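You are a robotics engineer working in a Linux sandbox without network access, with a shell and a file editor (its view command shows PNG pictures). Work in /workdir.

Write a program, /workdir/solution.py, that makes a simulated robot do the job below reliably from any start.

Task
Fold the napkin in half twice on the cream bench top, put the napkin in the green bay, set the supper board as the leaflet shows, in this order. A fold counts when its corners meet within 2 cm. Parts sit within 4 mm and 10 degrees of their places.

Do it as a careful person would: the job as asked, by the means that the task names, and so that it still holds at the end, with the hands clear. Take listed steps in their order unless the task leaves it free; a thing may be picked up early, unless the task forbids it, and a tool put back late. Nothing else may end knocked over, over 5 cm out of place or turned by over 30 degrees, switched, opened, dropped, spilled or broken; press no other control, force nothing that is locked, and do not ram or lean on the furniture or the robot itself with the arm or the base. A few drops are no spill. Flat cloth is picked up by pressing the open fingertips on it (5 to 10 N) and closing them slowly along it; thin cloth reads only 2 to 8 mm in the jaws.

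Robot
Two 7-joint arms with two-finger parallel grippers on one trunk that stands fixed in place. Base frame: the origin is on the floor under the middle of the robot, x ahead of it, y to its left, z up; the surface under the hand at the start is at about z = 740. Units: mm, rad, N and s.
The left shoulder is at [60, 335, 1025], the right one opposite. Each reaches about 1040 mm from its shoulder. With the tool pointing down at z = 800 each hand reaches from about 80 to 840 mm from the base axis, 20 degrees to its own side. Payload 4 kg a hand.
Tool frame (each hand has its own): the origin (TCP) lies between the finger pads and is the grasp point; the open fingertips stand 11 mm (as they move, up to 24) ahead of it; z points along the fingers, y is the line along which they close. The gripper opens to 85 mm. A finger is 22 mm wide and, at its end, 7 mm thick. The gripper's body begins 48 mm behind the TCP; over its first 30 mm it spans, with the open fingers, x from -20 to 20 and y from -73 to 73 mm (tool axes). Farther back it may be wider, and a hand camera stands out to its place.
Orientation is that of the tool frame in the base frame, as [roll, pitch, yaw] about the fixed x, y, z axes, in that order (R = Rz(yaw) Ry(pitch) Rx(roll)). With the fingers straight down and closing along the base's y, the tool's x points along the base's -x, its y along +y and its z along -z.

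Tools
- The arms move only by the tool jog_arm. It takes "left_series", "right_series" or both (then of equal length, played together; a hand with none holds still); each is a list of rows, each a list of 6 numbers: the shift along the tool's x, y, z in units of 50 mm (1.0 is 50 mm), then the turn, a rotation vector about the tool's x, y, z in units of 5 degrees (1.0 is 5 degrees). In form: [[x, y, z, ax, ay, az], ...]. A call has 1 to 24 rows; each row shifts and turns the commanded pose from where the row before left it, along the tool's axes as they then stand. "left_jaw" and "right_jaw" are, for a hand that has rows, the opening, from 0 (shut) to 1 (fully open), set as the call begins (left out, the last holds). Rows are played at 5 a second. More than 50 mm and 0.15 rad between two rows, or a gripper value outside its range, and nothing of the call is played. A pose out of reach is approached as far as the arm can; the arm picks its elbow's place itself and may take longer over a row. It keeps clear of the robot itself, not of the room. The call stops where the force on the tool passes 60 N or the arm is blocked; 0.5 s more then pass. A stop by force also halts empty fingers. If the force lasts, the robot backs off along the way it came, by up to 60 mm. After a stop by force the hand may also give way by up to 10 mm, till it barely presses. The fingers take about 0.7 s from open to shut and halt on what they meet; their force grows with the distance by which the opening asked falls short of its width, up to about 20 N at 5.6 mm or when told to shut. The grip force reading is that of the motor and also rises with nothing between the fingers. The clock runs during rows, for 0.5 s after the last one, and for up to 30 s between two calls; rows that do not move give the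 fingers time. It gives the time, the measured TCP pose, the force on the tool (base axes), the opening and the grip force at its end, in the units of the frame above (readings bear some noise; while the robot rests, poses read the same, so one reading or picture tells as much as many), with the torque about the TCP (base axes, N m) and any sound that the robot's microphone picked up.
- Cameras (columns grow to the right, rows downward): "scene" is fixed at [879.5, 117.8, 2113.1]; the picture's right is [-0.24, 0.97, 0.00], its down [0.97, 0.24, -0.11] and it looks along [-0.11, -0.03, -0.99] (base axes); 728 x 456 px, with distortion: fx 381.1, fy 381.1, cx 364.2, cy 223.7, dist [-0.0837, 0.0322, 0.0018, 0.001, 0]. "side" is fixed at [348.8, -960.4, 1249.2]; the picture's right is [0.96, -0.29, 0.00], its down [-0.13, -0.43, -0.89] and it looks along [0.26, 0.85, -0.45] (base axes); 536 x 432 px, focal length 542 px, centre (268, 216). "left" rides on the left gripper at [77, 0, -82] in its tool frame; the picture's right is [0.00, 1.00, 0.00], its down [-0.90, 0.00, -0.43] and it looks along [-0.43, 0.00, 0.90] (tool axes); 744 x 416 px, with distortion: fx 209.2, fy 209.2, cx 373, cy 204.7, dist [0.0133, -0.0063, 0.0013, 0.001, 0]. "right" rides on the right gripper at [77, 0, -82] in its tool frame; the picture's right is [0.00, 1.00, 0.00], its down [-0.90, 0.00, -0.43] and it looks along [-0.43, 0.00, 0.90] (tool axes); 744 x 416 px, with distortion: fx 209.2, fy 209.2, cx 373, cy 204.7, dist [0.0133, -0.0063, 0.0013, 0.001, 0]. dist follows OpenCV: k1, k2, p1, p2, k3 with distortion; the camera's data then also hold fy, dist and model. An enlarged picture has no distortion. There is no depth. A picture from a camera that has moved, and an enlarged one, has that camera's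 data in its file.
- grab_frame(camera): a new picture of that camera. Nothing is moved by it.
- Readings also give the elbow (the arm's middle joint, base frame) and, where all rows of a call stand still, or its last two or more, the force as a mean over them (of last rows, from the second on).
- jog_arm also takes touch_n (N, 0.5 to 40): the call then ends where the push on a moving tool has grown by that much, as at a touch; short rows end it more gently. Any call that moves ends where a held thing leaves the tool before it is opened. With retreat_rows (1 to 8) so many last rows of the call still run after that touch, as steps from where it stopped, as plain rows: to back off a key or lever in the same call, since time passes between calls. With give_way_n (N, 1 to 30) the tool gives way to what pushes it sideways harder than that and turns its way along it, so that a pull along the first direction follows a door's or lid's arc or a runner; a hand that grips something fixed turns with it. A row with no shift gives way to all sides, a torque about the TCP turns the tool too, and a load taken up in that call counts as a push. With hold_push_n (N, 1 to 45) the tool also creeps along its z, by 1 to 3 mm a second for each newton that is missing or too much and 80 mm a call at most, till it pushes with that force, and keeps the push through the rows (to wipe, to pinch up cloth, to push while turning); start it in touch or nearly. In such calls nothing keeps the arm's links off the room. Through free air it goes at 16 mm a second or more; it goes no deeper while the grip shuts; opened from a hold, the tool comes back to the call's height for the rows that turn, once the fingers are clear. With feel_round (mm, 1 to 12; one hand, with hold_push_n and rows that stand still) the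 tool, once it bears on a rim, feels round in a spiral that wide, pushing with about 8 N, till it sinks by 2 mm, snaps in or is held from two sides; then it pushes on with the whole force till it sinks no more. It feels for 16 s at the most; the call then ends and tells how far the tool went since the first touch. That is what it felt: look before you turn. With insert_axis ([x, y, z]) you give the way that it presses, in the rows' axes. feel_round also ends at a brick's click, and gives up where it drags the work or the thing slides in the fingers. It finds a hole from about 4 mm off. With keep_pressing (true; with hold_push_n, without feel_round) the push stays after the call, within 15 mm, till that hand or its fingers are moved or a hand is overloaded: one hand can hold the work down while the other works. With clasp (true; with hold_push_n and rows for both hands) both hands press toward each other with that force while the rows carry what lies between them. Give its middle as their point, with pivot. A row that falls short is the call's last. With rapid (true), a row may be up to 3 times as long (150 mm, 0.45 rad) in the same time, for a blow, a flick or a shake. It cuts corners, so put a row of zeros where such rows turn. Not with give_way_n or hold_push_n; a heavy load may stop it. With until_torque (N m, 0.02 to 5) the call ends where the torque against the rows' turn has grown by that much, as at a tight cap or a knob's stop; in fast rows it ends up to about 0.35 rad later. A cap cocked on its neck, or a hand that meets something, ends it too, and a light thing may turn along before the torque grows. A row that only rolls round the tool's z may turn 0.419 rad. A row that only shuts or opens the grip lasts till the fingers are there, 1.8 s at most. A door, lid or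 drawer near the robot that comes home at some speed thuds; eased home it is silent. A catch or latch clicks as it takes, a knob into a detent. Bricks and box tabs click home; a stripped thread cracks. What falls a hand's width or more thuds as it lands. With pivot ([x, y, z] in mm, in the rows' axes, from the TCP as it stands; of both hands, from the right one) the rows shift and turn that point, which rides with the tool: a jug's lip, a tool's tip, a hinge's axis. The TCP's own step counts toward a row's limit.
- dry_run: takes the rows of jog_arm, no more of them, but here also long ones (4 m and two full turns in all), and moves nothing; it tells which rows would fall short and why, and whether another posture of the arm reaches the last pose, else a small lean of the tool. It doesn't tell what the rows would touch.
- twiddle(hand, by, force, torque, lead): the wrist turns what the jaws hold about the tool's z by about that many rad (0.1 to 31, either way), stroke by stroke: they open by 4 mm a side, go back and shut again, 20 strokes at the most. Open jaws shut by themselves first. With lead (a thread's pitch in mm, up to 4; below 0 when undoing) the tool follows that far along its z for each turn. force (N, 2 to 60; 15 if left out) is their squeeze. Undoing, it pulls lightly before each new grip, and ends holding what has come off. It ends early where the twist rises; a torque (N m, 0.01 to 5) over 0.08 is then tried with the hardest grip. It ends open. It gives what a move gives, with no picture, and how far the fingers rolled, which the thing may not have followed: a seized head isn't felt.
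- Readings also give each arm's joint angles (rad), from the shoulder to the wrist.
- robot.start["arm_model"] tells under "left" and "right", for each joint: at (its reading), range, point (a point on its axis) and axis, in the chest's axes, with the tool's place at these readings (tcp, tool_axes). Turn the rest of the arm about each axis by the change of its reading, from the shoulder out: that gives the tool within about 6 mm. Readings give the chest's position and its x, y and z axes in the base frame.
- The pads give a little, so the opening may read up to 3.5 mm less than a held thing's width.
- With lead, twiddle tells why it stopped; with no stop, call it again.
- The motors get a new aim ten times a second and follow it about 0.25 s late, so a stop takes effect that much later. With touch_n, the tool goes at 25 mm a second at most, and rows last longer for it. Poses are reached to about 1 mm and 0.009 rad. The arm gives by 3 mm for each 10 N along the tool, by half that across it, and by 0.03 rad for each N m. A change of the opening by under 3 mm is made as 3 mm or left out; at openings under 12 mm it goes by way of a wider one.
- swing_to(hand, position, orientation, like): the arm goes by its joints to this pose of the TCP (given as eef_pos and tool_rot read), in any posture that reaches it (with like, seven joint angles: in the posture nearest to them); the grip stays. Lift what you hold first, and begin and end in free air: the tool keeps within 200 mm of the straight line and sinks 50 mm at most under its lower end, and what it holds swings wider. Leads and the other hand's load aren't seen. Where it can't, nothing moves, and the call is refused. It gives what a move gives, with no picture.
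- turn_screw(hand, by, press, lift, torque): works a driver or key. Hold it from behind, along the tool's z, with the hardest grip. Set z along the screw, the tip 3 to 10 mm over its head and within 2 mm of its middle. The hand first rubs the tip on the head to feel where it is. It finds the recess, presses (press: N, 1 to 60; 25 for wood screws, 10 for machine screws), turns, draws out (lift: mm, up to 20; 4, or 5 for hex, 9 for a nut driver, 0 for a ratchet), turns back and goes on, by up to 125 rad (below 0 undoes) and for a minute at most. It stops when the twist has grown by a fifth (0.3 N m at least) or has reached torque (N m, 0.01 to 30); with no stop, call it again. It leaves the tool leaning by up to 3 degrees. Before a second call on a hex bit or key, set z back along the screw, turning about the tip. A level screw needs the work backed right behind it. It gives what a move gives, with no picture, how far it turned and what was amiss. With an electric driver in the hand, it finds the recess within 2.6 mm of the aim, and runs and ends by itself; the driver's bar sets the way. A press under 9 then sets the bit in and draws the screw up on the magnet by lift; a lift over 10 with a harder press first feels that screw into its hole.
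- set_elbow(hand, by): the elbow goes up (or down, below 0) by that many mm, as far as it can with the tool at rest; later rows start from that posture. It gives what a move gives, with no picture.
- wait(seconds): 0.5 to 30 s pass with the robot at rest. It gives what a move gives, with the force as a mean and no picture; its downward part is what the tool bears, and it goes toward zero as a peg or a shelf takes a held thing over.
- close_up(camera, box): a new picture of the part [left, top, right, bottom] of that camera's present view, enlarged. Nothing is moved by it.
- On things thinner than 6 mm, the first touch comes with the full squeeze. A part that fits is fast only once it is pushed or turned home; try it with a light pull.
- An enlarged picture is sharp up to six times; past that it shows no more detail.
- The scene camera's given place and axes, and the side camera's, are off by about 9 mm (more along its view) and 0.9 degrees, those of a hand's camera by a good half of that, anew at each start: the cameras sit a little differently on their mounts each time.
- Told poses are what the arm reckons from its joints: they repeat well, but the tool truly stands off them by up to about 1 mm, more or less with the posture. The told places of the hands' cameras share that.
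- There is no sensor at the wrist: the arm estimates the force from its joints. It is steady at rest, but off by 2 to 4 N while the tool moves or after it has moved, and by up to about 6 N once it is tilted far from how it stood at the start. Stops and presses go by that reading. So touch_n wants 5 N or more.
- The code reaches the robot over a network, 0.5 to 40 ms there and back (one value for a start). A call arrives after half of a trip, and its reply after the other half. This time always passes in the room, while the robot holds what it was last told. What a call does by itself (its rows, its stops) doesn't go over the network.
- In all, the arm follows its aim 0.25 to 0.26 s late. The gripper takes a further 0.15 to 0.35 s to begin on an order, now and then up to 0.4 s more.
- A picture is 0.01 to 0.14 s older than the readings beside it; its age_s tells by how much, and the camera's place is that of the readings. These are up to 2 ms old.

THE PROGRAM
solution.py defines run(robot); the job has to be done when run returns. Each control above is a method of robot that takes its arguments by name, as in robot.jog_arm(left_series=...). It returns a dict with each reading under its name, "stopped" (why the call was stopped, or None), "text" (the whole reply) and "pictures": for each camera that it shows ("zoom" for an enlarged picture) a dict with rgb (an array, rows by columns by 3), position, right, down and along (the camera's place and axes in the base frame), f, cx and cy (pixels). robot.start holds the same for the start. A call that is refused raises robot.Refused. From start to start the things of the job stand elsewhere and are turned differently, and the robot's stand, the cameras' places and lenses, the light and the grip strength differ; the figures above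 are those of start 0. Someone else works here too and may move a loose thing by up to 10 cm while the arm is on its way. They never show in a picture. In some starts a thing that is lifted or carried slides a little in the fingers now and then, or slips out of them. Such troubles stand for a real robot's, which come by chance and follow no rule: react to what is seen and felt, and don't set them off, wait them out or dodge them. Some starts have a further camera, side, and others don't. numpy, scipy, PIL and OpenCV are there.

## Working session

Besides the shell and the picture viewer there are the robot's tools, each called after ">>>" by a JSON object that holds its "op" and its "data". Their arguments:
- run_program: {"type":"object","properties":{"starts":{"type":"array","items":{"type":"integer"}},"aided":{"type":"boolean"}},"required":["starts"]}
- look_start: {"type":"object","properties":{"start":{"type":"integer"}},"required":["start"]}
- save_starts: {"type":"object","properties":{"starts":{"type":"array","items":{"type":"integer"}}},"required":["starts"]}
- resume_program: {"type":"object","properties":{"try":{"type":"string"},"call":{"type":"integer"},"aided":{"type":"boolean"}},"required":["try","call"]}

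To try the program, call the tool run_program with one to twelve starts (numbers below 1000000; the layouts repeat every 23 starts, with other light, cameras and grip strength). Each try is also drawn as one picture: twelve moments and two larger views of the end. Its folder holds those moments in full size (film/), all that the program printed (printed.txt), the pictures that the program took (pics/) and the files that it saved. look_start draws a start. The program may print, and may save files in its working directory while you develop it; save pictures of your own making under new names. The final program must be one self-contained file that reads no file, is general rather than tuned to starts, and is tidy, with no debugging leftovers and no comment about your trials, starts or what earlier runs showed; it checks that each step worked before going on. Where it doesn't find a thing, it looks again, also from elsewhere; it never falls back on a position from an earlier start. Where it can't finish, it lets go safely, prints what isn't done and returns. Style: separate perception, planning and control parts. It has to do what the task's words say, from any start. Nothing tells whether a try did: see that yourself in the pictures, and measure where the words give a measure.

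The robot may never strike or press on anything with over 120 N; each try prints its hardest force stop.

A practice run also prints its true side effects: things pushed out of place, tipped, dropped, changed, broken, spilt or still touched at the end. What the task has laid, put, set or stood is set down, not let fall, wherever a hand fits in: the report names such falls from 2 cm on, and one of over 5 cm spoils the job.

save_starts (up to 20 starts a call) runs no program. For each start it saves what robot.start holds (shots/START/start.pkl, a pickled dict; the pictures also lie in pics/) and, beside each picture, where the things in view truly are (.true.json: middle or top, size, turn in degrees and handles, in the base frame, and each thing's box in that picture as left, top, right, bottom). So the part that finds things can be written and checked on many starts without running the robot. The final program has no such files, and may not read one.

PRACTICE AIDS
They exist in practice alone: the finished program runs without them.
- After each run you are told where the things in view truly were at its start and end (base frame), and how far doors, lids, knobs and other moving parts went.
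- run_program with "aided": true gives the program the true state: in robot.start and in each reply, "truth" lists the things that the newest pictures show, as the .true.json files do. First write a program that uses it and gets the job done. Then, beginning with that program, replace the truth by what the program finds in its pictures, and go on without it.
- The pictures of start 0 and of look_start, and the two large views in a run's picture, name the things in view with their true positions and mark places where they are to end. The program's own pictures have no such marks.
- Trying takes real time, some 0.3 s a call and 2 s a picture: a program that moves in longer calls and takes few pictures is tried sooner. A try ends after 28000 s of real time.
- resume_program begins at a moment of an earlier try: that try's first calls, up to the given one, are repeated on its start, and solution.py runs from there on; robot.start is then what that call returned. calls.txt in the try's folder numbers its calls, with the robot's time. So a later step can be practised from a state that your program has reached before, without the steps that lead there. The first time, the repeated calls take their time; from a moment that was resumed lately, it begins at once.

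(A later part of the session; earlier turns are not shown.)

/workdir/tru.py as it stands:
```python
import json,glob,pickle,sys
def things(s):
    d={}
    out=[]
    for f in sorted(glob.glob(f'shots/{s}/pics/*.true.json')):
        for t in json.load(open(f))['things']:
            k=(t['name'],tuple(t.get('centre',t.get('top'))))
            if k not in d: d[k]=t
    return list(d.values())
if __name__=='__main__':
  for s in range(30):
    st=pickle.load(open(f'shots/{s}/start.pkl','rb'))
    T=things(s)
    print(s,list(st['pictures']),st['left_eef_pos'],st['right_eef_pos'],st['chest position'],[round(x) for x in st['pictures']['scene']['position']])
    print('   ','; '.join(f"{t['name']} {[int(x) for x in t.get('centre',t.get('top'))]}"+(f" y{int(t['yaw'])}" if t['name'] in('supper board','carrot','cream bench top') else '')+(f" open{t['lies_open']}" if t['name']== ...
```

>>> {"op": "run_program", "data": {"starts": [136,137,138,139,140,141,142,144,145,146,148,153]}}

```text
start 136: the program ran to its end; ended at 755 s after 521 calls; force stops 0; side effects: none; picture: runs/121_start136/film.png
truly, at the start (base frame, mm): napkin middle [695.0, 137.0, 754.0], its own corners [[722.0, 166.0, 741.0], [775.0, 111.0, 745.0], [711.0, 36.0, 741.0], [606.0, 233.0, 741.0]], 34% lying open; cream bench top top [840.0, -70.0, 740.0], turned -90.0 degrees; green bay top [730.0, -140.0, 752.0], turned -90.0 degrees; milk bottle middle [652.0, -563.0, 786.0], turned 104.0 degrees; candle holder middle [547.0, -152.0, 757.0], turned -178.0 degrees; clementine middle [540.0, -244.0, 760.0], turned 166.0 degrees; mince pie middle [570.0, -354.0, 751.0], turned 91.0 degrees; mince pie middle [782.0, -590.0, 751.0], turned 79.0 degrees; candle middle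 [887.0, -391.0, 766.0], turned 113.0 degrees; candle ring middle [546.0, -76.0, 744.0], turned 44.0 degrees; carrot middle [679.0, -498.0, 749.0], turned -3.0 degrees; candle rest middle [555.0, -490.0, 748.0], turned -90.0 degrees; supper board middle [730.0, -240.0, 753.0], turned -90.0 degrees
truly, at the end (base frame, mm): napkin middle [724.0, -146.0, 754.0], its own corners [[652.0, -228.0, 757.0], [650.0, -222.0, 757.0], [647.0, -222.0, 753.0], [650.0, -222.0, 754.0]], 27% lying open; cream bench top top [840.0, -70.0, 740.0], turned -90.0 degrees; green bay top [730.0, -140.0, 752.0], turned -90.0 degrees; milk bottle middle [797.0, -291.0, 798.0], turned 129.0 degrees; candle holder middle [798.0, -400.0, 769.0], turned 146.0 degrees; clementine middle [765.0, -345.0, 772.0], turned 153.0 degrees; mince pie middle [717.0, -400.0, 763.0], turned 126.0 degrees; mince pie middle [718.0, -289.0, 763.0], turned 54.0 degrees; candle middle [798.0, -400.0, 796.0], turned 108.0 degrees; candle ring middle [797.0, -401.0, 790.0], turned 30.0 degrees; carrot middle [651.0, -345.0, 761.0], turned -88.0 degrees; candle rest middle [555.0, -490.0, 748.0], turned -90.0 degrees

start 137: the program ran to its end; ended at 789 s after 523 calls; force stops 0; side effects: none; picture: runs/121_start137/film.png
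truly, at the start (base frame, mm): napkin middle [679.0, 279.0, 755.0], its own corners [[693.0, 316.0, 741.0], [759.0, 264.0, 741.0], [729.0, 183.0, 741.0], [563.0, 349.0, 741.0]], 32% lying open; cream bench top top [840.0, 30.0, 740.0], turned -90.0 degrees; green bay top [730.0, -40.0, 752.0], turned -90.0 degrees; milk bottle middle [807.0, -398.0, 786.0], turned 10.0 degrees; candle holder middle [546.0, 18.0, 757.0], turned -20.0 degrees; clementine middle [564.0, -260.0, 760.0], turned 80.0 degrees; mince pie middle [555.0, -170.0, 751.0], turned -174.0 degrees; mince pie middle [547.0, -462.0, 751.0], turned 96.0 degrees; candle middle [886.0, -457.0, 766.0], turned 94.0 degrees; candle ring middle [577.0, 118.0, 744.0], turned 115.0 degrees; carrot middle [708.0, -403.0, 749.0], turned -2.0 degrees; candle rest middle [555.0, -390.0, 748.0], turned -90.0 degrees; supper board middle [730.0, -140.0, 753.0], turned -90.0 degrees
truly, at the end (base frame, mm): napkin middle [725.0, -33.0, 754.0], its own corners [[647.0, 37.0, 757.0], [649.0, 40.0, 757.0], [647.0, 43.0, 753.0], [648.0, 43.0, 754.0]], 26% lying open; cream bench top top [840.0, 30.0, 740.0], turned -90.0 degrees; green bay top [730.0, -40.0, 752.0], turned -90.0 degrees; milk bottle middle [797.0, -190.0, 798.0], turned 28.0 degrees; candle holder middle [798.0, -300.0, 769.0], turned -70.0 degrees; clementine middle [764.0, -245.0, 772.0], turned 79.0 degrees; mince pie middle [718.0, -189.0, 763.0], turned 128.0 degrees; mince pie middle [718.0, -300.0, 763.0], turned 54.0 degrees; candle middle [799.0, -301.0, 796.0], turned 104.0 degrees; candle ring middle [799.0, -301.0, 790.0], turned 87.0 degrees; carrot middle [652.0, -245.0, 761.0], turned -89.0 degrees

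start 138: the program ran to its end; ended at 711 s after 519 calls; force stops 0; side effects: none; picture: runs/121_start138/film.png
truly, at the start (base frame, mm): napkin middle [689.0, 391.0, 754.0], its own corners [[719.0, 417.0, 740.0], [767.0, 352.0, 741.0], [667.0, 270.0, 744.0], [620.0, 516.0, 741.0]], 35% lying open; cream bench top top [840.0, 130.0, 740.0], turned -90.0 degrees; green bay top [730.0, 60.0, 752.0], turned -90.0 degrees; milk bottle middle [681.0, -400.0, 786.0], turned -165.0 degrees; candle holder middle [556.0, 103.0, 757.0], turned 154.0 degrees; clementine middle [570.0, 15.0, 760.0], turned -110.0 degrees; mince pie middle [563.0, -109.0, 751.0], turned -1.0 degrees; mince pie middle [565.0, -211.0, 751.0], turned -168.0 degrees; candle middle [641.0, -319.0, 766.0], turned 61.0 degrees; candle ring middle [579.0, 197.0, 744.0], turned -71.0 degrees; carrot middle [768.0, -303.0, 749.0], turned 20.0 degrees; candle rest middle [555.0, -290.0, 748.0], turned -90.0 degrees; supper board middle [730.0, -40.0, 753.0], turned -90.0 degrees
truly, at the end (base frame, mm): napkin middle [722.0, 66.0, 754.0], its own corners [[645.0, 138.0, 755.0], [647.0, 141.0, 756.0], [645.0, 142.0, 753.0], [646.0, 142.0, 754.0]], 25% lying open; cream bench top top [840.0, 130.0, 740.0], turned -90.0 degrees; green bay top [730.0, 60.0, 752.0], turned -90.0 degrees; milk bottle middle [797.0, -90.0, 798.0], turned -141.0 degrees; candle holder middle [797.0, -201.0, 769.0], turned 97.0 degrees; clementine middle [765.0, -145.0, 772.0], turned -129.0 degrees; mince pie middle [718.0, -201.0, 763.0], turned -17.0 degrees; mince pie middle [718.0, -90.0, 763.0], turned -88.0 degrees; candle middle [797.0, -201.0, 796.0], turned 72.0 degrees; candle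 ring middle [797.0, -200.0, 790.0], turned -88.0 degrees; carrot middle [651.0, -146.0, 761.0], turned -90.0 degrees

start 139: the program ran to its end; ended at 745 s after 564 calls; force stops 0; side effects: none; picture: runs/121_start139/film.png
truly, at the start (base frame, mm): napkin middle [280.0, 704.0, 754.0], its own corners [[283.0, 758.0, 741.0], [367.0, 730.0, 750.0], [384.0, 621.0, 742.0], [143.0, 700.0, 741.0]], 36% lying open; cream bench top top [573.0, 615.0, 740.0], turned -45.0 degrees; green bay top [545.0, 488.0, 752.0], turned -45.0 degrees; milk bottle middle [797.0, 117.0, 786.0], turned 117.0 degrees; candle holder middle [438.0, 373.0, 757.0], turned 46.0 degrees; clementine middle [485.0, 300.0, 760.0], turned -23.0 degrees; mince pie middle [543.0, 239.0, 751.0], turned -53.0 degrees; mince pie middle [587.0, 159.0, 751.0], turned 54.0 degrees; candle middle [658.0, 185.0, 766.0], turned 51.0 degrees; candle ring middle [358.0, 395.0, 744.0], turned 169.0 degrees; carrot middle [764.0, 202.0, 749.0], turned 40.0 degrees; supper board middle [615.0, 417.0, 753.0], turned -45.0 degrees; leaflet middle [821.0, 586.0, 873.0], turned -53.0 degrees; candle rest middle [668.0, 117.0, 748.0], turned -45.0 degrees
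truly, at the end (base frame, mm): napkin middle [533.0, 487.0, 754.0], its own corners [[427.0, 488.0, 755.0], [429.0, 491.0, 758.0], [427.0, 487.0, 753.0], [425.0, 487.0, 753.0]], 26% lying open; cream bench top top [573.0, 615.0, 740.0], turned -45.0 degrees; green bay top [545.0, 488.0, 752.0], turned -45.0 degrees; milk bottle middle [698.0, 431.0, 798.0], turned 144.0 degrees; candle holder middle [777.0, 352.0, 769.0], turned 44.0 degrees; clementine middle [714.0, 367.0, 772.0], turned -15.0 degrees; mince pie middle [720.0, 295.0, 763.0], turned -118.0 degrees; mince pie middle [642.0, 374.0, 763.0], turned 26.0 degrees; candle middle [777.0, 352.0, 796.0], turned 66.0 degrees; candle ring middle [776.0, 353.0, 790.0], turned 134.0 degrees; carrot middle [635.0, 286.0, 761.0], turned -44.0 degrees

start 140: the program ran to its end; ended at 794 s after 562 calls; force stops 0; side effects: none; picture: runs/121_start140/film.png
truly, at the start (base frame, mm): napkin middle [653.0, 288.0, 755.0], its own corners [[676.0, 315.0, 741.0], [737.0, 261.0, 741.0], [672.0, 187.0, 741.0], [540.0, 365.0, 741.0]], 32% lying open; cream bench top top [840.0, 30.0, 740.0], turned -90.0 degrees; green bay top [730.0, -40.0, 752.0], turned -90.0 degrees; milk bottle middle [766.0, -468.0, 786.0], turned -176.0 degrees; candle holder middle [545.0, -58.0, 757.0], turned -55.0 degrees; clementine middle [576.0, 104.0, 760.0], turned 109.0 degrees; mince pie middle [565.0, -148.0, 751.0], turned -52.0 degrees; mince pie middle [569.0, -241.0, 751.0], turned -81.0 degrees; candle middle [594.0, -491.0, 766.0], turned 140.0 degrees; candle ring middle [688.0, 112.0, 744.0], turned -69.0 degrees; carrot middle [694.0, -386.0, 749.0], turned -1.0 degrees; candle rest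 middle [555.0, -390.0, 748.0], turned -90.0 degrees; supper board middle [730.0, -140.0, 753.0], turned -90.0 degrees
truly, at the end (base frame, mm): napkin middle [723.0, -47.0, 754.0], its own corners [[652.0, -127.0, 757.0], [650.0, -122.0, 757.0], [648.0, -126.0, 753.0], [647.0, -125.0, 755.0]], 26% lying open; cream bench top top [840.0, 30.0, 740.0], turned -90.0 degrees; green bay top [730.0, -40.0, 752.0], turned -90.0 degrees; milk bottle middle [797.0, -190.0, 798.0], turned -158.0 degrees; candle holder middle [798.0, -301.0, 769.0], turned -96.0 degrees; clementine middle [765.0, -245.0, 772.0], turned 71.0 degrees; mince pie middle [718.0, -190.0, 763.0], turned -162.0 degrees; mince pie middle [717.0, -300.0, 763.0], turned -90.0 degrees; candle middle [798.0, -301.0, 796.0], turned 162.0 degrees; candle ring middle [798.0, -301.0, 790.0], turned -95.0 degrees; carrot middle [651.0, -245.0, 761.0], turned -89.0 degrees

start 141: the program ran to its end; ended at 877 s after 573 calls; force stops 0; side effects: none; picture: runs/121_start141/film.png
truly, at the start (base frame, mm): napkin middle [642.0, 238.0, 754.0], its own corners [[662.0, 276.0, 741.0], [729.0, 235.0, 741.0], [664.0, 151.0, 741.0], [513.0, 302.0, 741.0]], 36% lying open; cream bench top top [840.0, -20.0, 740.0], turned -90.0 degrees; green bay top [730.0, -90.0, 752.0], turned -90.0 degrees; milk bottle middle [767.0, -539.0, 786.0], turned 11.0 degrees; candle holder middle [565.0, 82.0, 757.0], turned 68.0 degrees; clementine middle [542.0, -185.0, 760.0], turned -102.0 degrees; mince pie middle [561.0, -258.0, 751.0], turned -92.0 degrees; mince pie middle [555.0, -371.0, 751.0], turned -87.0 degrees; candle middle [657.0, -518.0, 766.0], turned 120.0 degrees; candle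 ring middle [580.0, -13.0, 744.0], turned -16.0 degrees; carrot middle [715.0, -464.0, 749.0], turned 7.0 degrees; candle rest middle [555.0, -440.0, 748.0], turned -90.0 degrees; supper board middle [730.0, -190.0, 753.0], turned -90.0 degrees
truly, at the end (base frame, mm): napkin middle [722.0, -98.0, 755.0], its own corners [[649.0, -170.0, 756.0], [649.0, -177.0, 755.0], [646.0, -173.0, 754.0], [644.0, -175.0, 753.0]], 26% lying open; cream bench top top [840.0, -20.0, 740.0], turned -90.0 degrees; green bay top [730.0, -90.0, 752.0], turned -90.0 degrees; milk bottle middle [797.0, -241.0, 798.0], turned 35.0 degrees; candle holder middle [799.0, -351.0, 769.0], turned 13.0 degrees; clementine middle [765.0, -295.0, 772.0], turned -149.0 degrees; mince pie middle [718.0, -241.0, 763.0], turned -163.0 degrees; mince pie middle [718.0, -350.0, 763.0], turned -17.0 degrees; candle middle [798.0, -351.0, 796.0], turned 136.0 degrees; candle ring middle [797.0, -351.0, 790.0], turned -32.0 degrees; carrot middle [652.0, -296.0, 761.0], turned -90.0 degrees; candle rest middle [555.0, -440.0, 748.0], turned -90.0 degrees

start 142: the program ran to its end; ended at 1157 s after 709 calls; force stops 0; side effects: none; picture: runs/121_start142/film.png
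truly, at the start (base frame, mm): napkin middle [659.0, 286.0, 753.0], its own corners [[683.0, 293.0, 741.0], [741.0, 230.0, 741.0], [621.0, 135.0, 741.0], [571.0, 405.0, 741.0]], 40% lying open; cream bench top top [840.0, -20.0, 740.0], turned -90.0 degrees; green bay top [730.0, -90.0, 752.0], turned -90.0 degrees; milk bottle middle [618.0, -532.0, 786.0], turned -59.0 degrees; candle holder middle [546.0, -121.0, 757.0], turned -148.0 degrees; clementine middle [573.0, -230.0, 760.0], turned -22.0 degrees; mince pie middle [575.0, 68.0, 751.0], turned -61.0 degrees; mince pie middle [839.0, -514.0, 751.0], turned -5.0 degrees; candle middle [512.0, -244.0, 766.0], turned -45.0 degrees; candle ring middle [676.0, 72.0, 744.0], turned -100.0 degrees; carrot middle [679.0, -455.0, 749.0], turned -15.0 degrees; candle rest middle [555.0, -440.0, 748.0], turned -90.0 degrees; supper board middle [730.0, -190.0, 753.0], turned -90.0 degrees
truly, at the end (base frame, mm): napkin middle [724.0, -81.0, 755.0], its own corners [[646.0, -3.0, 755.0], [645.0, -6.0, 754.0], [651.0, -9.0, 758.0], [649.0, -7.0, 756.0]], 27% lying open; cream bench top top [840.0, -20.0, 740.0], turned -90.0 degrees; green bay top [730.0, -90.0, 752.0], turned -90.0 degrees; milk bottle middle [642.0, -473.0, 764.0], turned -23.0 degrees; candle holder middle [798.0, -351.0, 769.0], turned 171.0 degrees; clementine middle [765.0, -295.0, 772.0], turned -29.0 degrees; mince pie middle [719.0, -240.0, 763.0], turned -162.0 degrees; mince pie middle [718.0, -349.0, 763.0], turned 53.0 degrees; candle middle [798.0, -351.0, 796.0], turned -59.0 degrees; candle ring middle [798.0, -350.0, 790.0], turned -149.0 degrees; carrot middle [652.0, -295.0, 761.0], turned -90.0 degrees; candle rest middle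 [555.0, -440.0, 748.0], turned -90.0 degrees
Stopped, as the milk bottle was not found. Not done: the milk bottle.

start 144: the program ran to its end; ended at 753 s after 522 calls; force stops 0; side effects: none; picture: runs/121_start144/film.png
truly, at the start (base frame, mm): napkin middle [654.0, 384.0, 755.0], its own corners [[666.0, 423.0, 741.0], [736.0, 400.0, 748.0], [720.0, 277.0, 742.0], [533.0, 435.0, 741.0]], 34% lying open; cream bench top top [840.0, 130.0, 740.0], turned -90.0 degrees; green bay top [730.0, 60.0, 752.0], turned -90.0 degrees; milk bottle middle [773.0, -344.0, 786.0], turned 29.0 degrees; candle holder middle [575.0, 221.0, 757.0], turned -179.0 degrees; clementine middle [559.0, -67.0, 760.0], turned -16.0 degrees; mince pie middle [558.0, -204.0, 751.0], turned 167.0 degrees; mince pie middle [630.0, -401.0, 751.0], turned -57.0 degrees; candle middle [594.0, -136.0, 766.0], turned -63.0 degrees; candle ring middle [549.0, 19.0, 744.0], turned 142.0 degrees; carrot middle [648.0, -315.0, 749.0], turned -11.0 degrees; candle rest middle [555.0, -290.0, 748.0], turned -90.0 degrees; supper board middle [730.0, -40.0, 753.0], turned -90.0 degrees
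truly, at the end (base frame, mm): napkin middle [723.0, 67.0, 755.0], its own corners [[644.0, 135.0, 756.0], [647.0, 141.0, 756.0], [649.0, 147.0, 753.0], [649.0, 146.0, 754.0]], 26% lying open; cream bench top top [840.0, 130.0, 740.0], turned -90.0 degrees; green bay top [730.0, 60.0, 752.0], turned -90.0 degrees; milk bottle middle [798.0, -90.0, 798.0], turned 46.0 degrees; candle holder middle [797.0, -200.0, 769.0], turned 116.0 degrees; clementine middle [765.0, -145.0, 772.0], turned -42.0 degrees; mince pie middle [718.0, -90.0, 763.0], turned -161.0 degrees; mince pie middle [718.0, -201.0, 763.0], turned -19.0 degrees; candle middle [797.0, -200.0, 796.0], turned -70.0 degrees; candle ring middle [797.0, -200.0, 790.0], turned 90.0 degrees; carrot middle [653.0, -145.0, 761.0], turned -90.0 degrees

start 145: the program ran to its end; ended at 755 s after 516 calls; force stops 0; side effects: none; picture: runs/121_start145/film.png
truly, at the start (base frame, mm): napkin middle [649.0, 192.0, 755.0], its own corners [[659.0, 237.0, 741.0], [735.0, 202.0, 746.0], [721.0, 75.0, 745.0], [511.0, 228.0, 741.0]], 37% lying open; cream bench top top [840.0, -70.0, 740.0], turned -90.0 degrees; green bay top [730.0, -140.0, 752.0], turned -90.0 degrees; milk bottle middle [568.0, -401.0, 786.0], turned -45.0 degrees; candle holder middle [524.0, -99.0, 757.0], turned -80.0 degrees; clementine middle [558.0, -193.0, 760.0], turned 37.0 degrees; mince pie middle [568.0, -293.0, 751.0], turned -105.0 degrees; mince pie middle [590.0, -588.0, 751.0], turned 111.0 degrees; candle middle [855.0, -500.0, 766.0], turned 33.0 degrees; candle ring middle [570.0, -35.0, 744.0], turned -85.0 degrees; carrot middle [712.0, -516.0, 749.0], turned -10.0 degrees; candle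 rest middle [555.0, -490.0, 748.0], turned -90.0 degrees; supper board middle [730.0, -240.0, 753.0], turned -90.0 degrees
truly, at the end (base frame, mm): napkin middle [724.0, -148.0, 755.0], its own corners [[654.0, -227.0, 755.0], [650.0, -224.0, 756.0], [647.0, -224.0, 753.0], [646.0, -223.0, 754.0]], 27% lying open; cream bench top top [840.0, -70.0, 740.0], turned -90.0 degrees; green bay top [730.0, -140.0, 752.0], turned -90.0 degrees; milk bottle middle [797.0, -290.0, 798.0], turned -38.0 degrees; candle holder middle [798.0, -400.0, 769.0], turned -122.0 degrees; clementine middle [765.0, -345.0, 772.0], turned 19.0 degrees; mince pie middle [718.0, -289.0, 763.0], turned -162.0 degrees; mince pie middle [718.0, -400.0, 763.0], turned 132.0 degrees; candle middle [798.0, -401.0, 796.0], turned 33.0 degrees; candle ring middle [798.0, -400.0, 790.0], turned -92.0 degrees; carrot middle [652.0, -346.0, 761.0], turned -90.0 degrees; candle rest middle [555.0, -490.0, 748.0], turned -90.0 degrees

start 146: the program ran to its end; ended at 795 s after 537 calls; force stops 0; side effects: none; picture: runs/121_start146/film.png
truly, at the start (base frame, mm): napkin middle [660.0, 403.0, 755.0], its own corners [[689.0, 443.0, 741.0], [745.0, 377.0, 743.0], [669.0, 308.0, 741.0], [543.0, 480.0, 741.0]], 37% lying open; cream bench top top [840.0, 130.0, 740.0], turned -90.0 degrees; green bay top [730.0, 60.0, 752.0], turned -90.0 degrees; milk bottle middle [545.0, -205.0, 786.0], turned 152.0 degrees; candle holder middle [557.0, 162.0, 757.0], turned -35.0 degrees; clementine middle [516.0, -15.0, 760.0], turned 139.0 degrees; mince pie middle [545.0, -128.0, 751.0], turned -96.0 degrees; mince pie middle [637.0, -373.0, 751.0], turned 87.0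 degrees; candle middle [595.0, 33.0, 766.0], turned 41.0 degrees; candle ring middle [528.0, 69.0, 744.0], turned 59.0 degrees; carrot middle [674.0, -282.0, 749.0], turned -3.0 degrees; candle rest middle [555.0, -290.0, 748.0], turned -90.0 degrees
truly, at the end (base frame, mm): napkin middle [724.0, 67.0, 754.0], its own corners [[646.0, 140.0, 754.0], [647.0, 138.0, 759.0], [649.0, 144.0, 753.0], [649.0, 144.0, 755.0]], 27% lying open; cream bench top top [840.0, 130.0, 740.0], turned -90.0 degrees; green bay top [730.0, 60.0, 752.0], turned -90.0 degrees; milk bottle middle [799.0, -90.0, 798.0], turned 152.0 degrees; candle holder middle [798.0, -200.0, 769.0], turned -93.0 degrees; clementine middle [764.0, -145.0, 772.0], turned 120.0 degrees; mince pie middle [718.0, -200.0, 763.0], turned -92.0 degrees; mince pie middle [718.0, -89.0, 763.0], turned -161.0 degrees; candle middle [798.0, -200.0, 796.0], turned 37.0 degrees; candle ring middle [797.0, -201.0, 790.0], turned 28.0 degrees; carrot middle [651.0, -145.0, 761.0], turned -90.0 degrees

start 148: the program ran to its end; ended at 772 s after 514 calls; force stops 0; side effects: none; picture: runs/121_start148/film.png
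truly, at the start (base frame, mm): napkin middle [674.0, 239.0, 755.0], its own corners [[711.0, 274.0, 741.0], [757.0, 208.0, 752.0], [683.0, 139.0, 741.0], [564.0, 319.0, 741.0]], 35% lying open; cream bench top top [840.0, 30.0, 740.0], turned -90.0 degrees; green bay top [762.0, -252.0, 752.0], turned 93.0 degrees; milk bottle middle [644.0, -483.0, 786.0], turned -134.0 degrees; candle holder middle [562.0, -15.0, 757.0], turned -120.0 degrees; clementine middle [575.0, -113.0, 760.0], turned -84.0 degrees; mince pie middle [586.0, -213.0, 751.0], turned -72.0 degrees; mince pie middle [574.0, -307.0, 751.0], turned -66.0 degrees; candle middle [839.0, -455.0, 766.0], turned 6.0 degrees; candle ring middle [534.0, 66.0, 744.0], turned 114.0 degrees; carrot middle [667.0, -416.0, 749.0], turned -1.0 degrees; candle rest middle [555.0, -390.0, 748.0], turned -90.0 degrees
truly, at the end (base frame, mm): napkin middle [755.0, -245.0, 754.0], its own corners [[675.0, -179.0, 754.0], [676.0, -175.0, 761.0], [677.0, -171.0, 753.0], [676.0, -173.0, 754.0]], 26% lying open; cream bench top top [840.0, 30.0, 740.0], turned -90.0 degrees; green bay top [762.0, -252.0, 752.0], turned 93.0 degrees; milk bottle middle [684.0, -106.0, 798.0], turned -97.0 degrees; candle holder middle [678.0, 3.0, 769.0], turned -111.0 degrees; clementine middle [715.0, -50.0, 772.0], turned -87.0 degrees; mince pie middle [759.0, 8.0, 763.0], turned -52.0 degrees; mince pie middle [765.0, -102.0, 763.0], turned -52.0 degrees; candle middle [678.0, 3.0, 796.0], turned 38.0 degrees; candle ring middle [677.0, 3.0, 790.0], turned 31.0 degrees; carrot middle [826.0, -43.0, 762.0], turned 93.0 degrees

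start 153: the program ran to its end; ended at 824 s after 527 calls; force stops 0; side effects: none; picture: runs/121_start153/film.png
truly, at the start (base frame, mm): napkin middle [678.0, 380.0, 755.0], its own corners [[689.0, 426.0, 741.0], [766.0, 390.0, 741.0], [739.0, 265.0, 741.0], [550.0, 437.0, 741.0]], 35% lying open; cream bench top top [840.0, 130.0, 740.0], turned -90.0 degrees; green bay top [739.0, -119.0, 752.0], turned 85.0 degrees; milk bottle middle [865.0, -383.0, 786.0], turned -39.0 degrees; candle holder middle [581.0, 87.0, 757.0], turned -80.0 degrees; clementine middle [540.0, -89.0, 760.0], turned -168.0 degrees; mince pie middle [696.0, -371.0, 751.0], turned 137.0 degrees; mince pie middle [575.0, -176.0, 751.0], turned -79.0 degrees; candle middle [511.0, -29.0, 766.0], turned -147.0 degrees; candle ring middle [562.0, 232.0, 744.0], turned -71.0 degrees; carrot middle [727.0, -264.0, 749.0], turned 0.0 degrees; candle rest middle [555.0, -290.0, 748.0], turned -90.0 degrees; supper board middle [748.0, -19.0, 753.0], turned 85.0 degrees
truly, at the end (base frame, mm): napkin middle [731.0, -109.0, 754.0], its own corners [[661.0, -31.0, 757.0], [663.0, -29.0, 757.0], [663.0, -25.0, 753.0], [664.0, -26.0, 754.0]], 26% lying open; cream bench top top [840.0, 130.0, 740.0], turned -90.0 degrees; green bay top [739.0, -119.0, 752.0], turned 85.0 degrees; milk bottle middle [685.0, 37.0, 798.0], turned -1.0 degrees; candle holder middle [695.0, 146.0, 769.0], turned -72.0 degrees; clementine middle [722.0, 89.0, 772.0], turned -148.0 degrees; mince pie middle [764.0, 29.0, 763.0], turned -130.0 degrees; mince pie middle [774.0, 140.0, 763.0], turned -59.0 degrees; candle middle [694.0, 146.0, 796.0], turned -139.0 degrees; candle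 ring middle [695.0, 147.0, 790.0], turned -97.0 degrees; carrot middle [834.0, 73.0, 762.0], turned 87.0 degrees
```

```bash
cd /workdir; cat pk.py; cat t30.py | head -60; ls runs/121_start153/pics | tail -70 | tr '\n' ' '; echo; ls runs/121_start153; head -3 runs/121_start153/calls.txt | cut -c1-300
```

```text
import sys,cv2,numpy as np
# pk.py cell cols run_start:file ...   montage of chosen pictures (optional crop share c=0.8)
w=int(sys.argv[1]); cols=int(sys.argv[2]); ims=[]; crop=1.0
for a in sys.argv[3:]:
    if a.startswith('c='): crop=float(a[2:]); continue
    r,fs=a.split(':'); run,s=r.split('_')
    for f in fs.split(','):
        im=cv2.imread(f'runs/{run}_start{s}/{f}.png')
        if im is None: continue
        H,W=im.shape[:2]; im=im[int(H*(1-crop)/2):int(H*(1+crop)/2),int(W*(1-crop)/2):int(W*(1+crop)/2)]
        im=cv2.resize(im,(w,int(w*H/W)),interpolation=cv2.INTER_AREA); cv2.putText(im,f'{s} {f}',(3,im.shape[0]-5),0,.5,(0,0,0),2); ims.append(im)
h=max(i.shape[0] for i in ims); ims=[np.pad(i,((0,h-i.shape[0]),(0,0),(0,0))) for i in ims]
while len(ims)%cols: ims.append(ims[0]*0)
cv2.imwrite('v/m.png',np.vstack([np.hstack(ims[i:i+cols]) for i in range(0,len(ims),cols)]))
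# offline: looks of a run (o-lines) -> (line, View, true corners)
import sys,re,os,glob,json,pickle
os.chdir('/workdir'); src=''.join(open(f).read() for f in sorted(glob.glob('src/[1-4]*.py')))
def DBG(*a): pass
exec(compile(src,'src','exec'))
from tru import things
def pic(path):
    j=json.load(open(path.replace('.png','.json'))); j['rgb']=cv2.imread(path)[:,:,::-1].copy(); return j
def looks(d):
    L=open(f'runs/{d}/log.txt').read().split('\n'); s=int(d.split('start')[1])
    b=[t for t in things(s%23) if t['name']=='cream bench top'][0] if s>29 else [t for t in things(s) if t['name']=='cream bench top'][0]
    bench=Pose.level(b['top'],np.radians(b['yaw']+90))
    cal=eval([l for l in L if l.startswith('CAL')][0].split('] = ')[1])
    calls=open(f'runs/{d}/calls.txt').read().split('\n')
    zs=[int(c.split()[0].rstrip(':.')) for c in calls if 'close_up' in c]; cams=['right' if s%23 in (5,19) else 'left']*len(zs)
    F=sorted(glob.glob(f'runs/{d}/pics/*_zoom.png')); assert len(F)==len(zs),(len(F),len(zs))
    out=[];stage=0
    for l in L:
        w=l.split()
        if w and w[0] in('SPREAD','FOLD1','FOLD2','DONE'): stage={'SPREAD':1,'FOLD1':2,'FOLD2':3,'DONE':4}[w[0]]
        if re.match(r'[og]\d\d ',l):
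            n=int([x for x in w if re.match(r'n\d+$',x)][0][1:]); i=min(range(len(zs)),key=lambda i:abs(zs[i]-n))
            C=bench.out(np.array([[float(x) for x in t.split(',')] for t in l.split('|')[1].split()[:4]])) if '|' in l and l.split('|')[1].strip() else None
            out.append(dict(name=w[0],line=l,stage=stage,C=C,view=(lambda i=i:View(pic(F[i]),np.array(cal[cams[i]][0]),cal[cams[i]][1])),bench=bench,cam=cams[i]))
    return out
def ortho(v,fr,half,step):
    pts=grid(fr,half,half,step)[::-1,::-1]
    return np.nan_to_num(np.dstack([v.sample(v.rgb[...,k],pts) for k in (2,1,0)])).astype(np.uint8).copy()
def tile(ims,cols,path='v/m.png'):
    ims=list(ims)
    while len(ims)%cols: ims.append(ims[0]*0)
    cv2.imwrite(path,np.vstack([np.hstack(ims[i:i+cols]) for i in range(0,len(ims),cols)]))
def mx(c): return int(max(np.linalg.norm(a-b) for a in c for b in c))
476_zoom.json 476_zoom.png 479_zoom.json 479_zoom.png 482_zoom.json 482_zoom.png 485_zoom.json 485_zoom.png 486_zoom.json 486_zoom.png 496_zoom.json 496_zoom.png 497_zoom.json 497_zoom.png 500_zoom.json 500_zoom.png 501_zoom.json 501_zoom.png 505_zoom.json 505_zoom.png 509_zoom.json 509_zoom.png 512_zoom.json 512_zoom.png 516_zoom.json 516_zoom.png 519_zoom.json 519_zoom.png 520_zoom.json 520_zoom.png 530_zoom.json 530_zoom.png 531_zoom.json 531_zoom.png 535_zoom.json 535_zoom.png 536_zoom.json 536_zoom.png 540_zoom.json 540_zoom.png 544_zoom.json 544_zoom.png 547_zoom.json 547_zoom.png 552_zoom.json 552_zoom.png 555_zoom.json 555_zoom.png 556_zoom.json 556_zoom.png 564_zoom.json 564_zoom.png 565_zoom.json 565_zoom.png 569_zoom.json 569_zoom.png 570_zoom.json 570_zoom.png 571_zoom.json 571_zoom.png 572_zoom.json 572_zoom.png 573_zoom.json 573_zoom.png 574_zoom.json 574_zoom.png 575_zoom.json 575_zoom.png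 576_zoom.json 576_zoom.png 
calls.txt
film
film.png
pics
printed.txt
solution.py
1 5.4 s jog_arm
2 6.8 s jog_arm
3 12.2 s jog_arm
```

```bash
cd /workdir && cat src/3_perception.py
```

```text
# ======================================================================================
# Perception
# ======================================================================================

LEVER = 200.0   # turns are fitted as arcs at this radius, so that all unknowns are in mm
BURNT = 252.0   # a brighter pixel may have lost its colour


class View:
    """An undistorted picture, with its camera's place corrected and its colour cast removed."""

    def __init__(self, picture, mount, tint):
        axes = np.array([picture[key] for key in ("right", "down", "along")]).T
        self.told = Pose(np.array(picture["position"], float), rot(rotvec(axes)))
        self.f = picture["f"]
        self.centre = np.array([picture["cx"], picture["cy"]])
        self.rgb = np.asarray(picture["rgb"], np.float32)
        soft = cv2.GaussianBlur(self.rgb + 6, (0, 0), 1.0)
        self.red = np.log(soft[..., 0] / soft[..., 1]) - np.float32(tint[0])
        self.yellow = np.log(soft[..., 1] / soft[..., 2]) - np.float32(tint[1])
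        self.light = np.log(soft.mean(2))
        self.remount(mount)

    def remount(self, mount):
        self.eye = self.told @ Pose(mount[:3], rot(mount[3:6] / LEVER))

    def project(self, points):
        local = self.eye.into(points)
        return self.centre + self.f * local[..., :2] / np.maximum(local[..., 2:], 1.0)

    def rays(self, pixels):
        pixels = np.asarray(pixels, float)
        ones = np.ones(pixels.shape[:-1] + (1,))
        return np.concatenate([(pixels - self.centre) / self.f, ones], -1) @ self.eye.R.T

    def ground(self, pixels, z):
        """Where the rays of these pixels pass the height z."""
        rays = self.rays(pixels)
        reach = (z - self.eye.p[2]) / np.minimum(rays[..., 2], -0.05)
        return self.eye.p + rays * reach[..., None]

    def pixel_size(self, point):
        return self.eye.into(point)[2] / self.f

    def sample(self, image, points):
        """The image at a two-dimensional array of points; nan outside the picture."""
        pixels = np.clip(self.project(points), -9, 9999).astype(np.float32)
        return cv2.remap(np.asarray(image, np.float32), pixels[..., 0], pixels[..., 1],
                         cv2.INTER_LINEAR, borderValue=np.nan)

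    def mask(self, colour):
        red, yellow = self.red, self.yellow
        if colour == "orange":
            mask = (red > 0.36) & (yellow > 0.4) & (yellow < 2.3 * red) & (red + yellow > 0.9)
        elif colour == "gold":
            mask = (yellow > 0.45) & (yellow > 2.4 * red) & (red > 0)
        elif colour == "green":
            mask = red < -0.15
        elif colour == "red":
            mask = (red > 0.55) & (yellow < 0.25) | (red > 0.33) & (yellow < 0.02)
        elif colour == "filling":
            size = int(17 * self.f / (self.eye.p[2] - TOP - 20)) | 1
            crust, shine = (cv2.morphologyEx(image, cv2.MORPH_CLOSE, np.ones((size, size), np.uint8),
                                             borderType=cv2.BORDER_CONSTANT, borderValue=0)
                            for image in (yellow, self.light))
            darker = shine - self.light
            mask = (crust > 0.33) & (red > -0.07) & (darker > np.where(yellow < 0.6 * crust, 0.2, 0.55))
        else:
            mask = (red > 0.2) & (red < 0.55) & (yellow < 0.95 * red) & (yellow > -0.12)
        return mask.astype(np.uint8)


def grid(frame, half_x, half_y, step):
    """Points on a frame's xy plane; the first index runs along x, the second along y."""
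    xs, ys = (np.arange(-half + step / 2, half, step) for half in (half_x, half_y))
    x, y = np.meshgrid(xs, ys, indexing="ij")
    return frame.out(np.dstack([x, y, np.zeros_like(x)]))


def disc(diameter):
    size = 2 * int(diameter / 2) + 1
    return cv2.getStructuringElement(cv2.MORPH_ELLIPSE, (size, size))


# ---------------------------------------------------------------- bench and board

def find_board(view):
    """The rough pose of the board from its square green bay, or None."""
    best, best_area = None, 0.8 * (2 * BAY_HALF) ** 2
    for contour in cv2.findContours(view.mask("green"), cv2.RETR_EXTERNAL, cv2.CHAIN_APPROX_NONE)[0]:
        outline = view.ground(contour[:, 0], TOP + DECK + 5)[:, :2].astype(np.float32)
        middle, sides, degrees = cv2.minAreaRect(outline)
        area = cv2.contourArea(outline)
        if area > best_area and max(abs(side - 2 * BAY_HALF) for side in sides) < 22:
            best, best_area = (middle, np.radians(degrees)), area
    if best is None:
        return None

    def wood(yaw):
        points = grid(Pose.level(above(best[0]) + 205 * toward(yaw), yaw, DECK), 90, 90, 10)
        red, yellow = view.sample(view.red, points), view.sample(view.yellow, points)
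        return np.mean((red > 0.15) & (red < 0.5) & (yellow > 0.19))

    yaw = max(best[1] + np.arange(4) * np.pi / 2, key=wood)
    if wood(yaw) < 0.45:
        return None
    return Pose.level(above(best[0]) - BAY_MIDDLE[0] * toward(yaw), yaw)


def bench_colour(view, board):
    """The usual colour round the board, which is that of the bench top."""
    points = grid(board, 380, 260, 8)
    local = np.abs(board.into(points))
    outside = (local[..., 0] > BOARD_HALF[0] + 20) | (local[..., 1] > BOARD_HALF[1] + 20)
    red, yellow, light, peak = (view.sample(image, points)[outside]
                                for image in (view.red, view.yellow, view.light, view.rgb.max(2)))
    usable = (light > np.nanmedian(light) - 0.25) & (peak <= max(BURNT, np.nanpercentile(peak, 30)))
    colours = np.c_[red[usable], yellow[usable]]
    colour = np.median(colours, 0)
    for reach in (0.08, 0.04, 0.03):
        near = np.abs(colours - colour).max(1) < reach
        colour = colours[near].mean(0) if near.any() else colour
    return colour


def find_bench(view, board):
    """The frame of the bench that bears the board: x points away from the robot across the top, y along it."""
    red, yellow = (cv2.GaussianBlur(image, (0, 0), 1.2) - usual
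                   for image, usual in zip((view.red, view.yellow), bench_colour(view, board)))
    cream = (np.abs(yellow) < 0.06) & (red < 0.06) & ((red > -0.045) | (view.rgb[..., 0] > BURNT))
    ballot = np.where(cream, 0.5, np.where(view.rgb[..., 1] > BURNT, -0.3, -0.5))

    def best_at(yaw, step):
        frame = Pose.level(board.p, yaw)
        points = grid(frame, 700, 1150, step)
        votes = np.nan_to_num(view.sample(ballot, points), nan=-0.3)
        votes[np.all(np.abs(board.into(points)[..., :2]) < BOARD_HALF, -1)] = 0.5
        size = tuple(int(round(side / step)) for side in BENCH_SIZE[::-1])
        score = cv2.boxFilter(votes, -1, size, borderType=cv2.BORDER_CONSTANT)
        score[np.any(np.abs(frame.into(points)[..., :2]) > np.divide(BENCH_SIZE, 2) - min(BOARD_HALF), -1)] = -1
        index = np.unravel_index(np.argmax(score), score.shape)
        shift = [-step / 2 * (1 - count % 2) for count in size[::-1]] + [0]
        return score[index], Pose.level(points[index] + spin(yaw) @ shift, yaw)

    yaws = bearing(board.p) + np.radians(np.arange(-90, 90, 3))
    rough = max((best_at(yaw, 15) for yaw in yaws), key=lambda found: found[0])[1]
    yaws = rough.yaw + np.radians(np.arange(-3, 3.1, 0.5))
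    return max((best_at(yaw, 5) for yaw in yaws), key=lambda found: found[0])[1]


def board_edges():
    """Rows of x, y, outward normal, upper and lower height along the board's upright faces."""
    rows = []

    def circle(x, y, radius, sign):
        for normal in lathe(((1, 0),), 40)[:, :2]:
            rows.append([*([x, y] + radius * normal), *(sign * normal), DECK + RIM - 0.4, DECK])

    def box(x, y, half, sign, upper, lower, sides=((1, 0), (0, 1), (-1, 0), (0, -1))):
        for normal in np.array(sides):
            count = int(np.abs(normal[::-1]) @ half / 3.5)
            for along in np.linspace(-0.85, 0.85, count):
                rows.append([*([x, y] + (normal + along * normal[::-1]) * half),
                             *(sign * normal), upper, lower])

    for x, y, radius in SEAT_RINGS:
        circle(x, y, radius, -1)
        circle(x, y, radius + 3.4, 1)
    box(*SLOT[:2], np.array(SLOT[2:]), -1, DECK + RIM - 0.5, DECK)
    box(*SLOT[:2], np.array(SLOT[2:]) + 3, 1, DECK + RIM - 0.5, DECK)
    box(*BAY_MIDDLE[:2], np.full(2, BAY_HALF), -1, BAY_WALL - 1.5, DECK)
    box(*BAY_MIDDLE[:2], np.full(2, BAY_HALF + 5.7), 1, BAY_WALL - 1.5, DECK, ((1, 0),))
    box(0, 0, np.array(BOARD_HALF), 1, DECK - 2, 0.7)
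    return np.array(rows)


BOARD_EDGES = board_edges()


def edge_points(view, board, edges):
    """Where these faces end against the paler surface beside them, and their normals."""
    points = board.out(edges[:, [0, 1, 4]])
    normals = np.c_[edges[:, 2:4], np.zeros(len(edges))] @ board.R.T
    facing = ((view.told.p - points) * normals).sum(1) > 0
    points[facing, 2] = TOP + edges[facing, 5]
    return points, normals


def snap_edges(view, board, reach):
    """The board's edges that show within reach of where they should, and their pixels."""
    points, normals = edge_points(view, board, BOARD_EDGES)
    steps, step = np.linspace(-reach, reach, 31, retstep=True)
    profile = view.sample(view.red, points[:, None] + normals[:, None] * steps[:, None])
    half = max(1, int(round(0.6 / step)))
    drop = np.nan_to_num(profile[:, :-2 * half] - profile[:, 2 * half:])
    index = drop[:, 1:-1].argmax(1) + 1
    before, peak, after = (drop[np.arange(len(drop)), index + k] for k in (-1, 0, 1))
    fine = np.clip((before - after) / (2 * (before - 2 * peak + after) - 1e-9), -1, 1)
    found = (np.isfinite(profile).all(1) & (peak > 0.04) & (peak >= np.maximum(before, after))
             & (profile.max(1) > 0.2) & (profile.max(1) < 0.6))
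    pixels = view.project(points + normals * (steps[index + half] + fine * step)[:, None])
    return BOARD_EDGES[found], pixels[found]


def fit_board(views, board, mount, reaches, free_board=True, free_mount=False):
    """Fits the board's pose, the camera's mount, or both to the edges in these views.

    Returns the board, the mount and how many edge points agree with them.
    """
    state = np.r_[board.p[:2], board.yaw * LEVER, mount]
    free = np.r_[[free_board] * 3, [free_mount] * 6]
    agree = 0

    def apply(values):
        state[free] = values
        for view in views:
            view.remount(state[3:])
        return Pose.level(state[:2], state[2] / LEVER)

    def misses(values, matches):
        pose, out = apply(values), []
        for view, (edges, pixels) in zip(views, matches):
            points, normals = edge_points(view, pose, edges)
            out.append(((view.ground(pixels, points[:, 2]) - points) * normals).sum(1))
        return np.concatenate(out)

    for reach in reaches:
        board = apply(state[free])
        matches = [snap_edges(view, board, reach) for view in views]
        if sum(len(edges) for edges, _ in matches) < 40:
            return board, state[3:], 0
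        fit = least_squares(misses, state[free], args=(matches,), loss="cauchy",
                            f_scale=reach / 6, max_nfev=10)
        board, agree = apply(fit.x), int(np.sum(np.abs(fit.fun) < 0.5))
    return board, state[3:], agree


# ---------------------------------------------------------------- loose parts

COMPASS = lathe(((1, 0),), 48)[:, :2]


@dataclass
class Blob:
    """A patch of one colour: how far it extends each way, in pixels."""
    extent: np.ndarray
    middle: np.ndarray
    area: float
    fill: float


def blobs(view, kind):
    """The patches of a kind's colour in a view; scraps that lie close together count as one."""
    pixel = (view.eye.p[2] - TOP) / view.f
    mask = cv2.morphologyEx(view.mask(kind.colour), cv2.MORPH_OPEN, disc(min(5, 1.2 / pixel)))
    count, labels, boxes, _ = cv2.connectedComponentsWithStats(cv2.dilate(mask, disc(kind.gap / pixel)))
    found = []
    for label in range(1, count):
        if boxes[label, cv2.CC_STAT_AREA] * pixel ** 2 < 100:
            continue
        pixels = cv2.findNonZero(mask * (labels == label))
        hull = cv2.convexHull(pixels)
        moments = cv2.moments(hull)
        if moments["m00"] * pixel ** 2 > 80:
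            found.append(Blob((hull[:, 0] @ COMPASS.T).max(0) + 0.5,
                              np.array([moments["m10"], moments["m01"]]) / moments["m00"],
                              moments["m00"], min(1.0, len(pixels) / moments["m00"])))
    return found


def nudged(kind, pose, motions, amounts):
    """The pose after so much of each motion: a shift and a turn about the part's middle."""
    twist = amounts @ motions
    middle, turn = pose.out(kind.pieces[0].mean(0)), rot(twist[3:] / 50)
    return Pose(middle + turn @ (pose.p - middle) + twist[:3], turn @ pose.R)


def fit_blob(view, kind, pose, blob, motions):
    """Moves a part till its patch holds the blob snugly. Returns the pose and the misfit."""
    scale = view.pixel_size(pose.out(kind.pieces[0].mean(0)))

    def misses(amounts):
        points = nudged(kind, pose, motions, amounts).out(kind.pieces[0])
        beyond = ((view.project(points) @ COMPASS.T).max(0) - blob.extent) * scale
        return np.r_[np.where(beyond > 0, np.log1p(np.abs(beyond)), beyond), 0.01 * amounts]

    fit = least_squares(misses, np.zeros(len(motions)), max_nfev=20)
    return nudged(kind, pose, motions, fit.x), float(np.mean(np.abs(fit.fun)))


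def outline(view, points, count=60):
    """Evenly spaced points on the outline of a convex set, and its outward normals there."""
    pixels = view.project(points)
    ring = cv2.convexHull(pixels.astype(np.float32), returnPoints=False)[:, 0]
    ring = np.r_[ring, ring[0]]
    sides = np.diff(pixels[ring], axis=0)
    ends = np.r_[0, np.cumsum(np.linalg.norm(sides, axis=1) + 1e-9)]
    spots = (np.arange(count) + 0.5) / count * ends[-1]
    side = np.searchsorted(ends, spots) - 1
    share = ((spots - ends[side]) / np.diff(ends)[side])[:, None]
    normals = sides[side][:, ::-1] * [1, -1] / np.diff(ends)[side, None]
    return points[ring[side]] * (1 - share) + points[ring[side + 1]] * share, normals


def snap_outlines(view, kind, pose, reach):
    """Points of the part's outlines, their normals, and the strongest edge near each."""
    points, normals = map(np.vstack, zip(*(outline(view, pose.out(piece)) for piece in kind.pieces)))
    scale = view.pixel_size(points.mean(0))
    steps, step = np.linspace(-1, 1, 25, retstep=True)
    span = max(reach / scale, 2.5) + 1
    probes = (view.project(points)[:, None] + normals[:, None] * span * steps[:, None]).astype(np.float32)
    half = max(1, int(round(1 / (span * step))))
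    change = 0
    for image in (view.light, view.red, view.yellow):
        profile = cv2.remap(image, probes[..., 0], probes[..., 1], cv2.INTER_LINEAR, borderValue=np.nan)
        change = change + np.nan_to_num(profile[:, 2 * half:] - profile[:, :-2 * half]) ** 2
    change = np.sqrt(change)
    index = change[:, 1:-1].argmax(1) + 1
    before, peak, after = (change[np.arange(len(change)), index + k] for k in (-1, 0, 1))
    fine = np.clip((before - after) / (2 * (before - 2 * peak + after) - 1e-9), -1, 1)
    found = (peak > 0.045) & (peak >= np.maximum(before, after))
    pixels = view.project(points) + normals * (span * (steps[index + half] + fine * step))[:, None]
    return pose.into(points[found]), normals[found], pixels[found], len(points)


def fit_outlines(view, kind, pose, motions, reaches=(2.5, 1.5, 1.0)):
    """Moves a part till its outlines lie on the picture's edges."""
    scale = view.pixel_size(pose.out(kind.pieces[0].mean(0)))
    support = 0.0
    for reach in reaches:
        local, normals, pixels, count = snap_outlines(view, kind, pose, reach)
        if len(local) < 15:
            return Part(kind, pose)

        def misses(amounts):
            points = nudged(kind, pose, motions, amounts).out(local)
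            return np.r_[((view.project(points) - pixels) * normals).sum(1) * scale, 0.02 * amounts]

        fit = least_squares(misses, np.zeros(len(motions)), loss="cauchy",
                            f_scale=max(reach / 4, scale / 2), max_nfev=12)
        pose = nudged(kind, pose, motions, fit.x)
        support = np.sum(np.abs(fit.fun[:len(local)]) < 0.4 + 0.7 * scale) / count
    return Part(kind, pose, float(support))


def star_turn(view, kind, pose):
    """The turn of a starred part about its z that its stars show, and how clearly they do."""
    radius, height, point = kind.star
    circles = lathe([(radius + offset, height) for offset in (-1, 0, 1)], 120).reshape(3, 120, 3)
    level = view.sample(view.yellow, pose.out(circles)).mean(0)
    if np.isnan(level).mean() > 0.3:
        return 0.0, 0.0
    count = round(2 * np.pi / kind.period)
    wave = np.nan_to_num(level - np.nanmean(level)) @ np.exp(2j * np.pi * count * np.arange(120) / 120)
    return wrap(np.angle(wave) / count - point, kind.period), abs(wave) / 60


def resting_motions(kind):
    return np.eye(6)[[0, 1, 5] if kind is CARROT else [0, 1]]


def sliding_motions(kind, tool):
    """How a part can be seen to move between a tool's fingers."""
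    shifts = np.c_[tool.R.T, np.zeros((3, 3))]
    return shifts if kind in (CLEMENTINE, CARROT) else np.vstack([shifts, np.r_[0, 0, 0, tool.R[:, 1]]])


def surround(part, margin):
    """Points that enclose a part with this much to spare."""
    return part.pose.out(np.vstack(part.kind.pieces))[::4, None] + lathe(((margin, 0),), 4)


def shows_colour(view, part):
    """Whether the picture has the part's colour where the part is thought to be."""
    hull = cv2.convexHull(view.project(part.pose.out(part.kind.pieces[0])).round().astype(np.int32))
    inside = cv2.fillConvexPoly(np.zeros(view.red.shape, np.uint8), hull, 1) > 0
    return inside.any() and view.mask(part.kind.colour)[inside].mean() > 0.3 * part.kind.fill[0]


def track_part(view, part, motions):
    """Follows a part that may have moved a little, or a good deal, since it was last seen."""
    kind = part.kind
    best = fit_outlines(view, kind, part.pose, motions)
    if best.support < 0.75:
        for blob in blobs(view, kind):
            pose, misfit = fit_blob(view, kind, part.pose, blob, motions)
            if misfit < 1.5 and norm(pose.p - part.pose.p) < 25:
                best = max(best, fit_outlines(view, kind, pose, motions), key=lambda fit: fit.support)
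    return best if best.support > (0.35 if shows_colour(view, best) else 0.65) else None


def with_star_turn(view, part):
    """A resting part turned as its stars show, or None if it should have stars and shows none."""
    if part is None or not part.kind.star:
        return part
    turn, clarity = star_turn(view, part.kind, part.pose)
    return replace(part, pose=Pose(part.pose.p, part.pose.R @ spin(turn))) if clarity > 0.07 else None


def floor_height(board, point):
    """The height of the surface under a point."""
    return DECK if np.all(np.abs(board.into(point)[:2]) < BOARD_HALF) else 0.0


def find_parts(view, board):
    """The parts that rest the right way up on the bench or the board."""
    found = []
    for kind in KINDS:
        patch, motions = kind.pieces[0], resting_motions(kind)
        for blob in blobs(view, kind):
            height = floor_height(board, view.ground(blob.middle, TOP + DECK / 2 + patch[:, 2].mean()))
            spot = view.ground(blob.middle, TOP + height + patch[:, 2].mean())
            yaws = [0.0]
            if kind is CARROT:
                widths = blob.extent + np.roll(blob.extent, len(COMPASS) // 2)
                ahead = view.ground(blob.middle + 9 * COMPASS[np.argmax(widths)], spot[2])
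                yaws = bearing(ahead - spot) + np.array([0, np.pi])
            guesses = [Pose.level(spot, yaw, height) for yaw in yaws]
            model = view.project(guesses[0].out(patch)).astype(np.float32)
            share = blob.area / max(cv2.contourArea(cv2.convexHull(model)), 1)
            if not (kind.fill[0] <= blob.fill <= kind.fill[1] and 0.5 < share < 1.35):
                continue
            pose, misfit = min((fit_blob(view, kind, guess, blob, motions) for guess in guesses),
                               key=lambda pair: pair[1])
            if misfit < 1.0 + 0.5 * view.pixel_size(spot):
                found.append(with_star_turn(view, fit_outlines(view, kind, pose, motions)))
    return [part for part in found if part and part.support > part.kind.proof]
```

```bash
cd /workdir && cat > pz.py <<'EOF'
import sys,glob,json,cv2,numpy as np
# pz.py run_start lo hi cell cols : montage of all pictures numbered lo..hi
run,s=sys.argv[1].split('_'); lo,hi,w,cols=map(int,sys.argv[2:6]); ims=[]
for f in sorted(glob.glob(f'runs/{run}_start{s}/pics/*.png')):
    n=int(f.split('/')[-1].split('_')[0])
    if lo<=n<=hi:
        im=cv2.imread(f); H,W=im.shape[:2]; k=w/max(H,W); im=cv2.resize(im,(int(W*k),int(H*k)),interpolation=cv2.INTER_AREA)
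        im=np.pad(im,((0,int(w*.75)-im.shape[0] if im.shape[0]<int(w*.75) else 0),(0,w-im.shape[1]),(0,0)))[:int(w*.75)]
        cv2.putText(im,str(n),(3,14),0,.5,(0,0,255),2); ims.append(im)
while len(ims)%cols: ims.append(ims[0]*0)
cv2.imwrite('v/m.png',np.vstack([np.hstack(ims[i:i+cols]) for i in range(0,len(ims),cols)]))
EOF
python3 pz.py 121_153 395 450 260 6; cp v/m.png v/a.png; python3 pz.py 121_153 566 580 390 4
```

```text
(no output)
```

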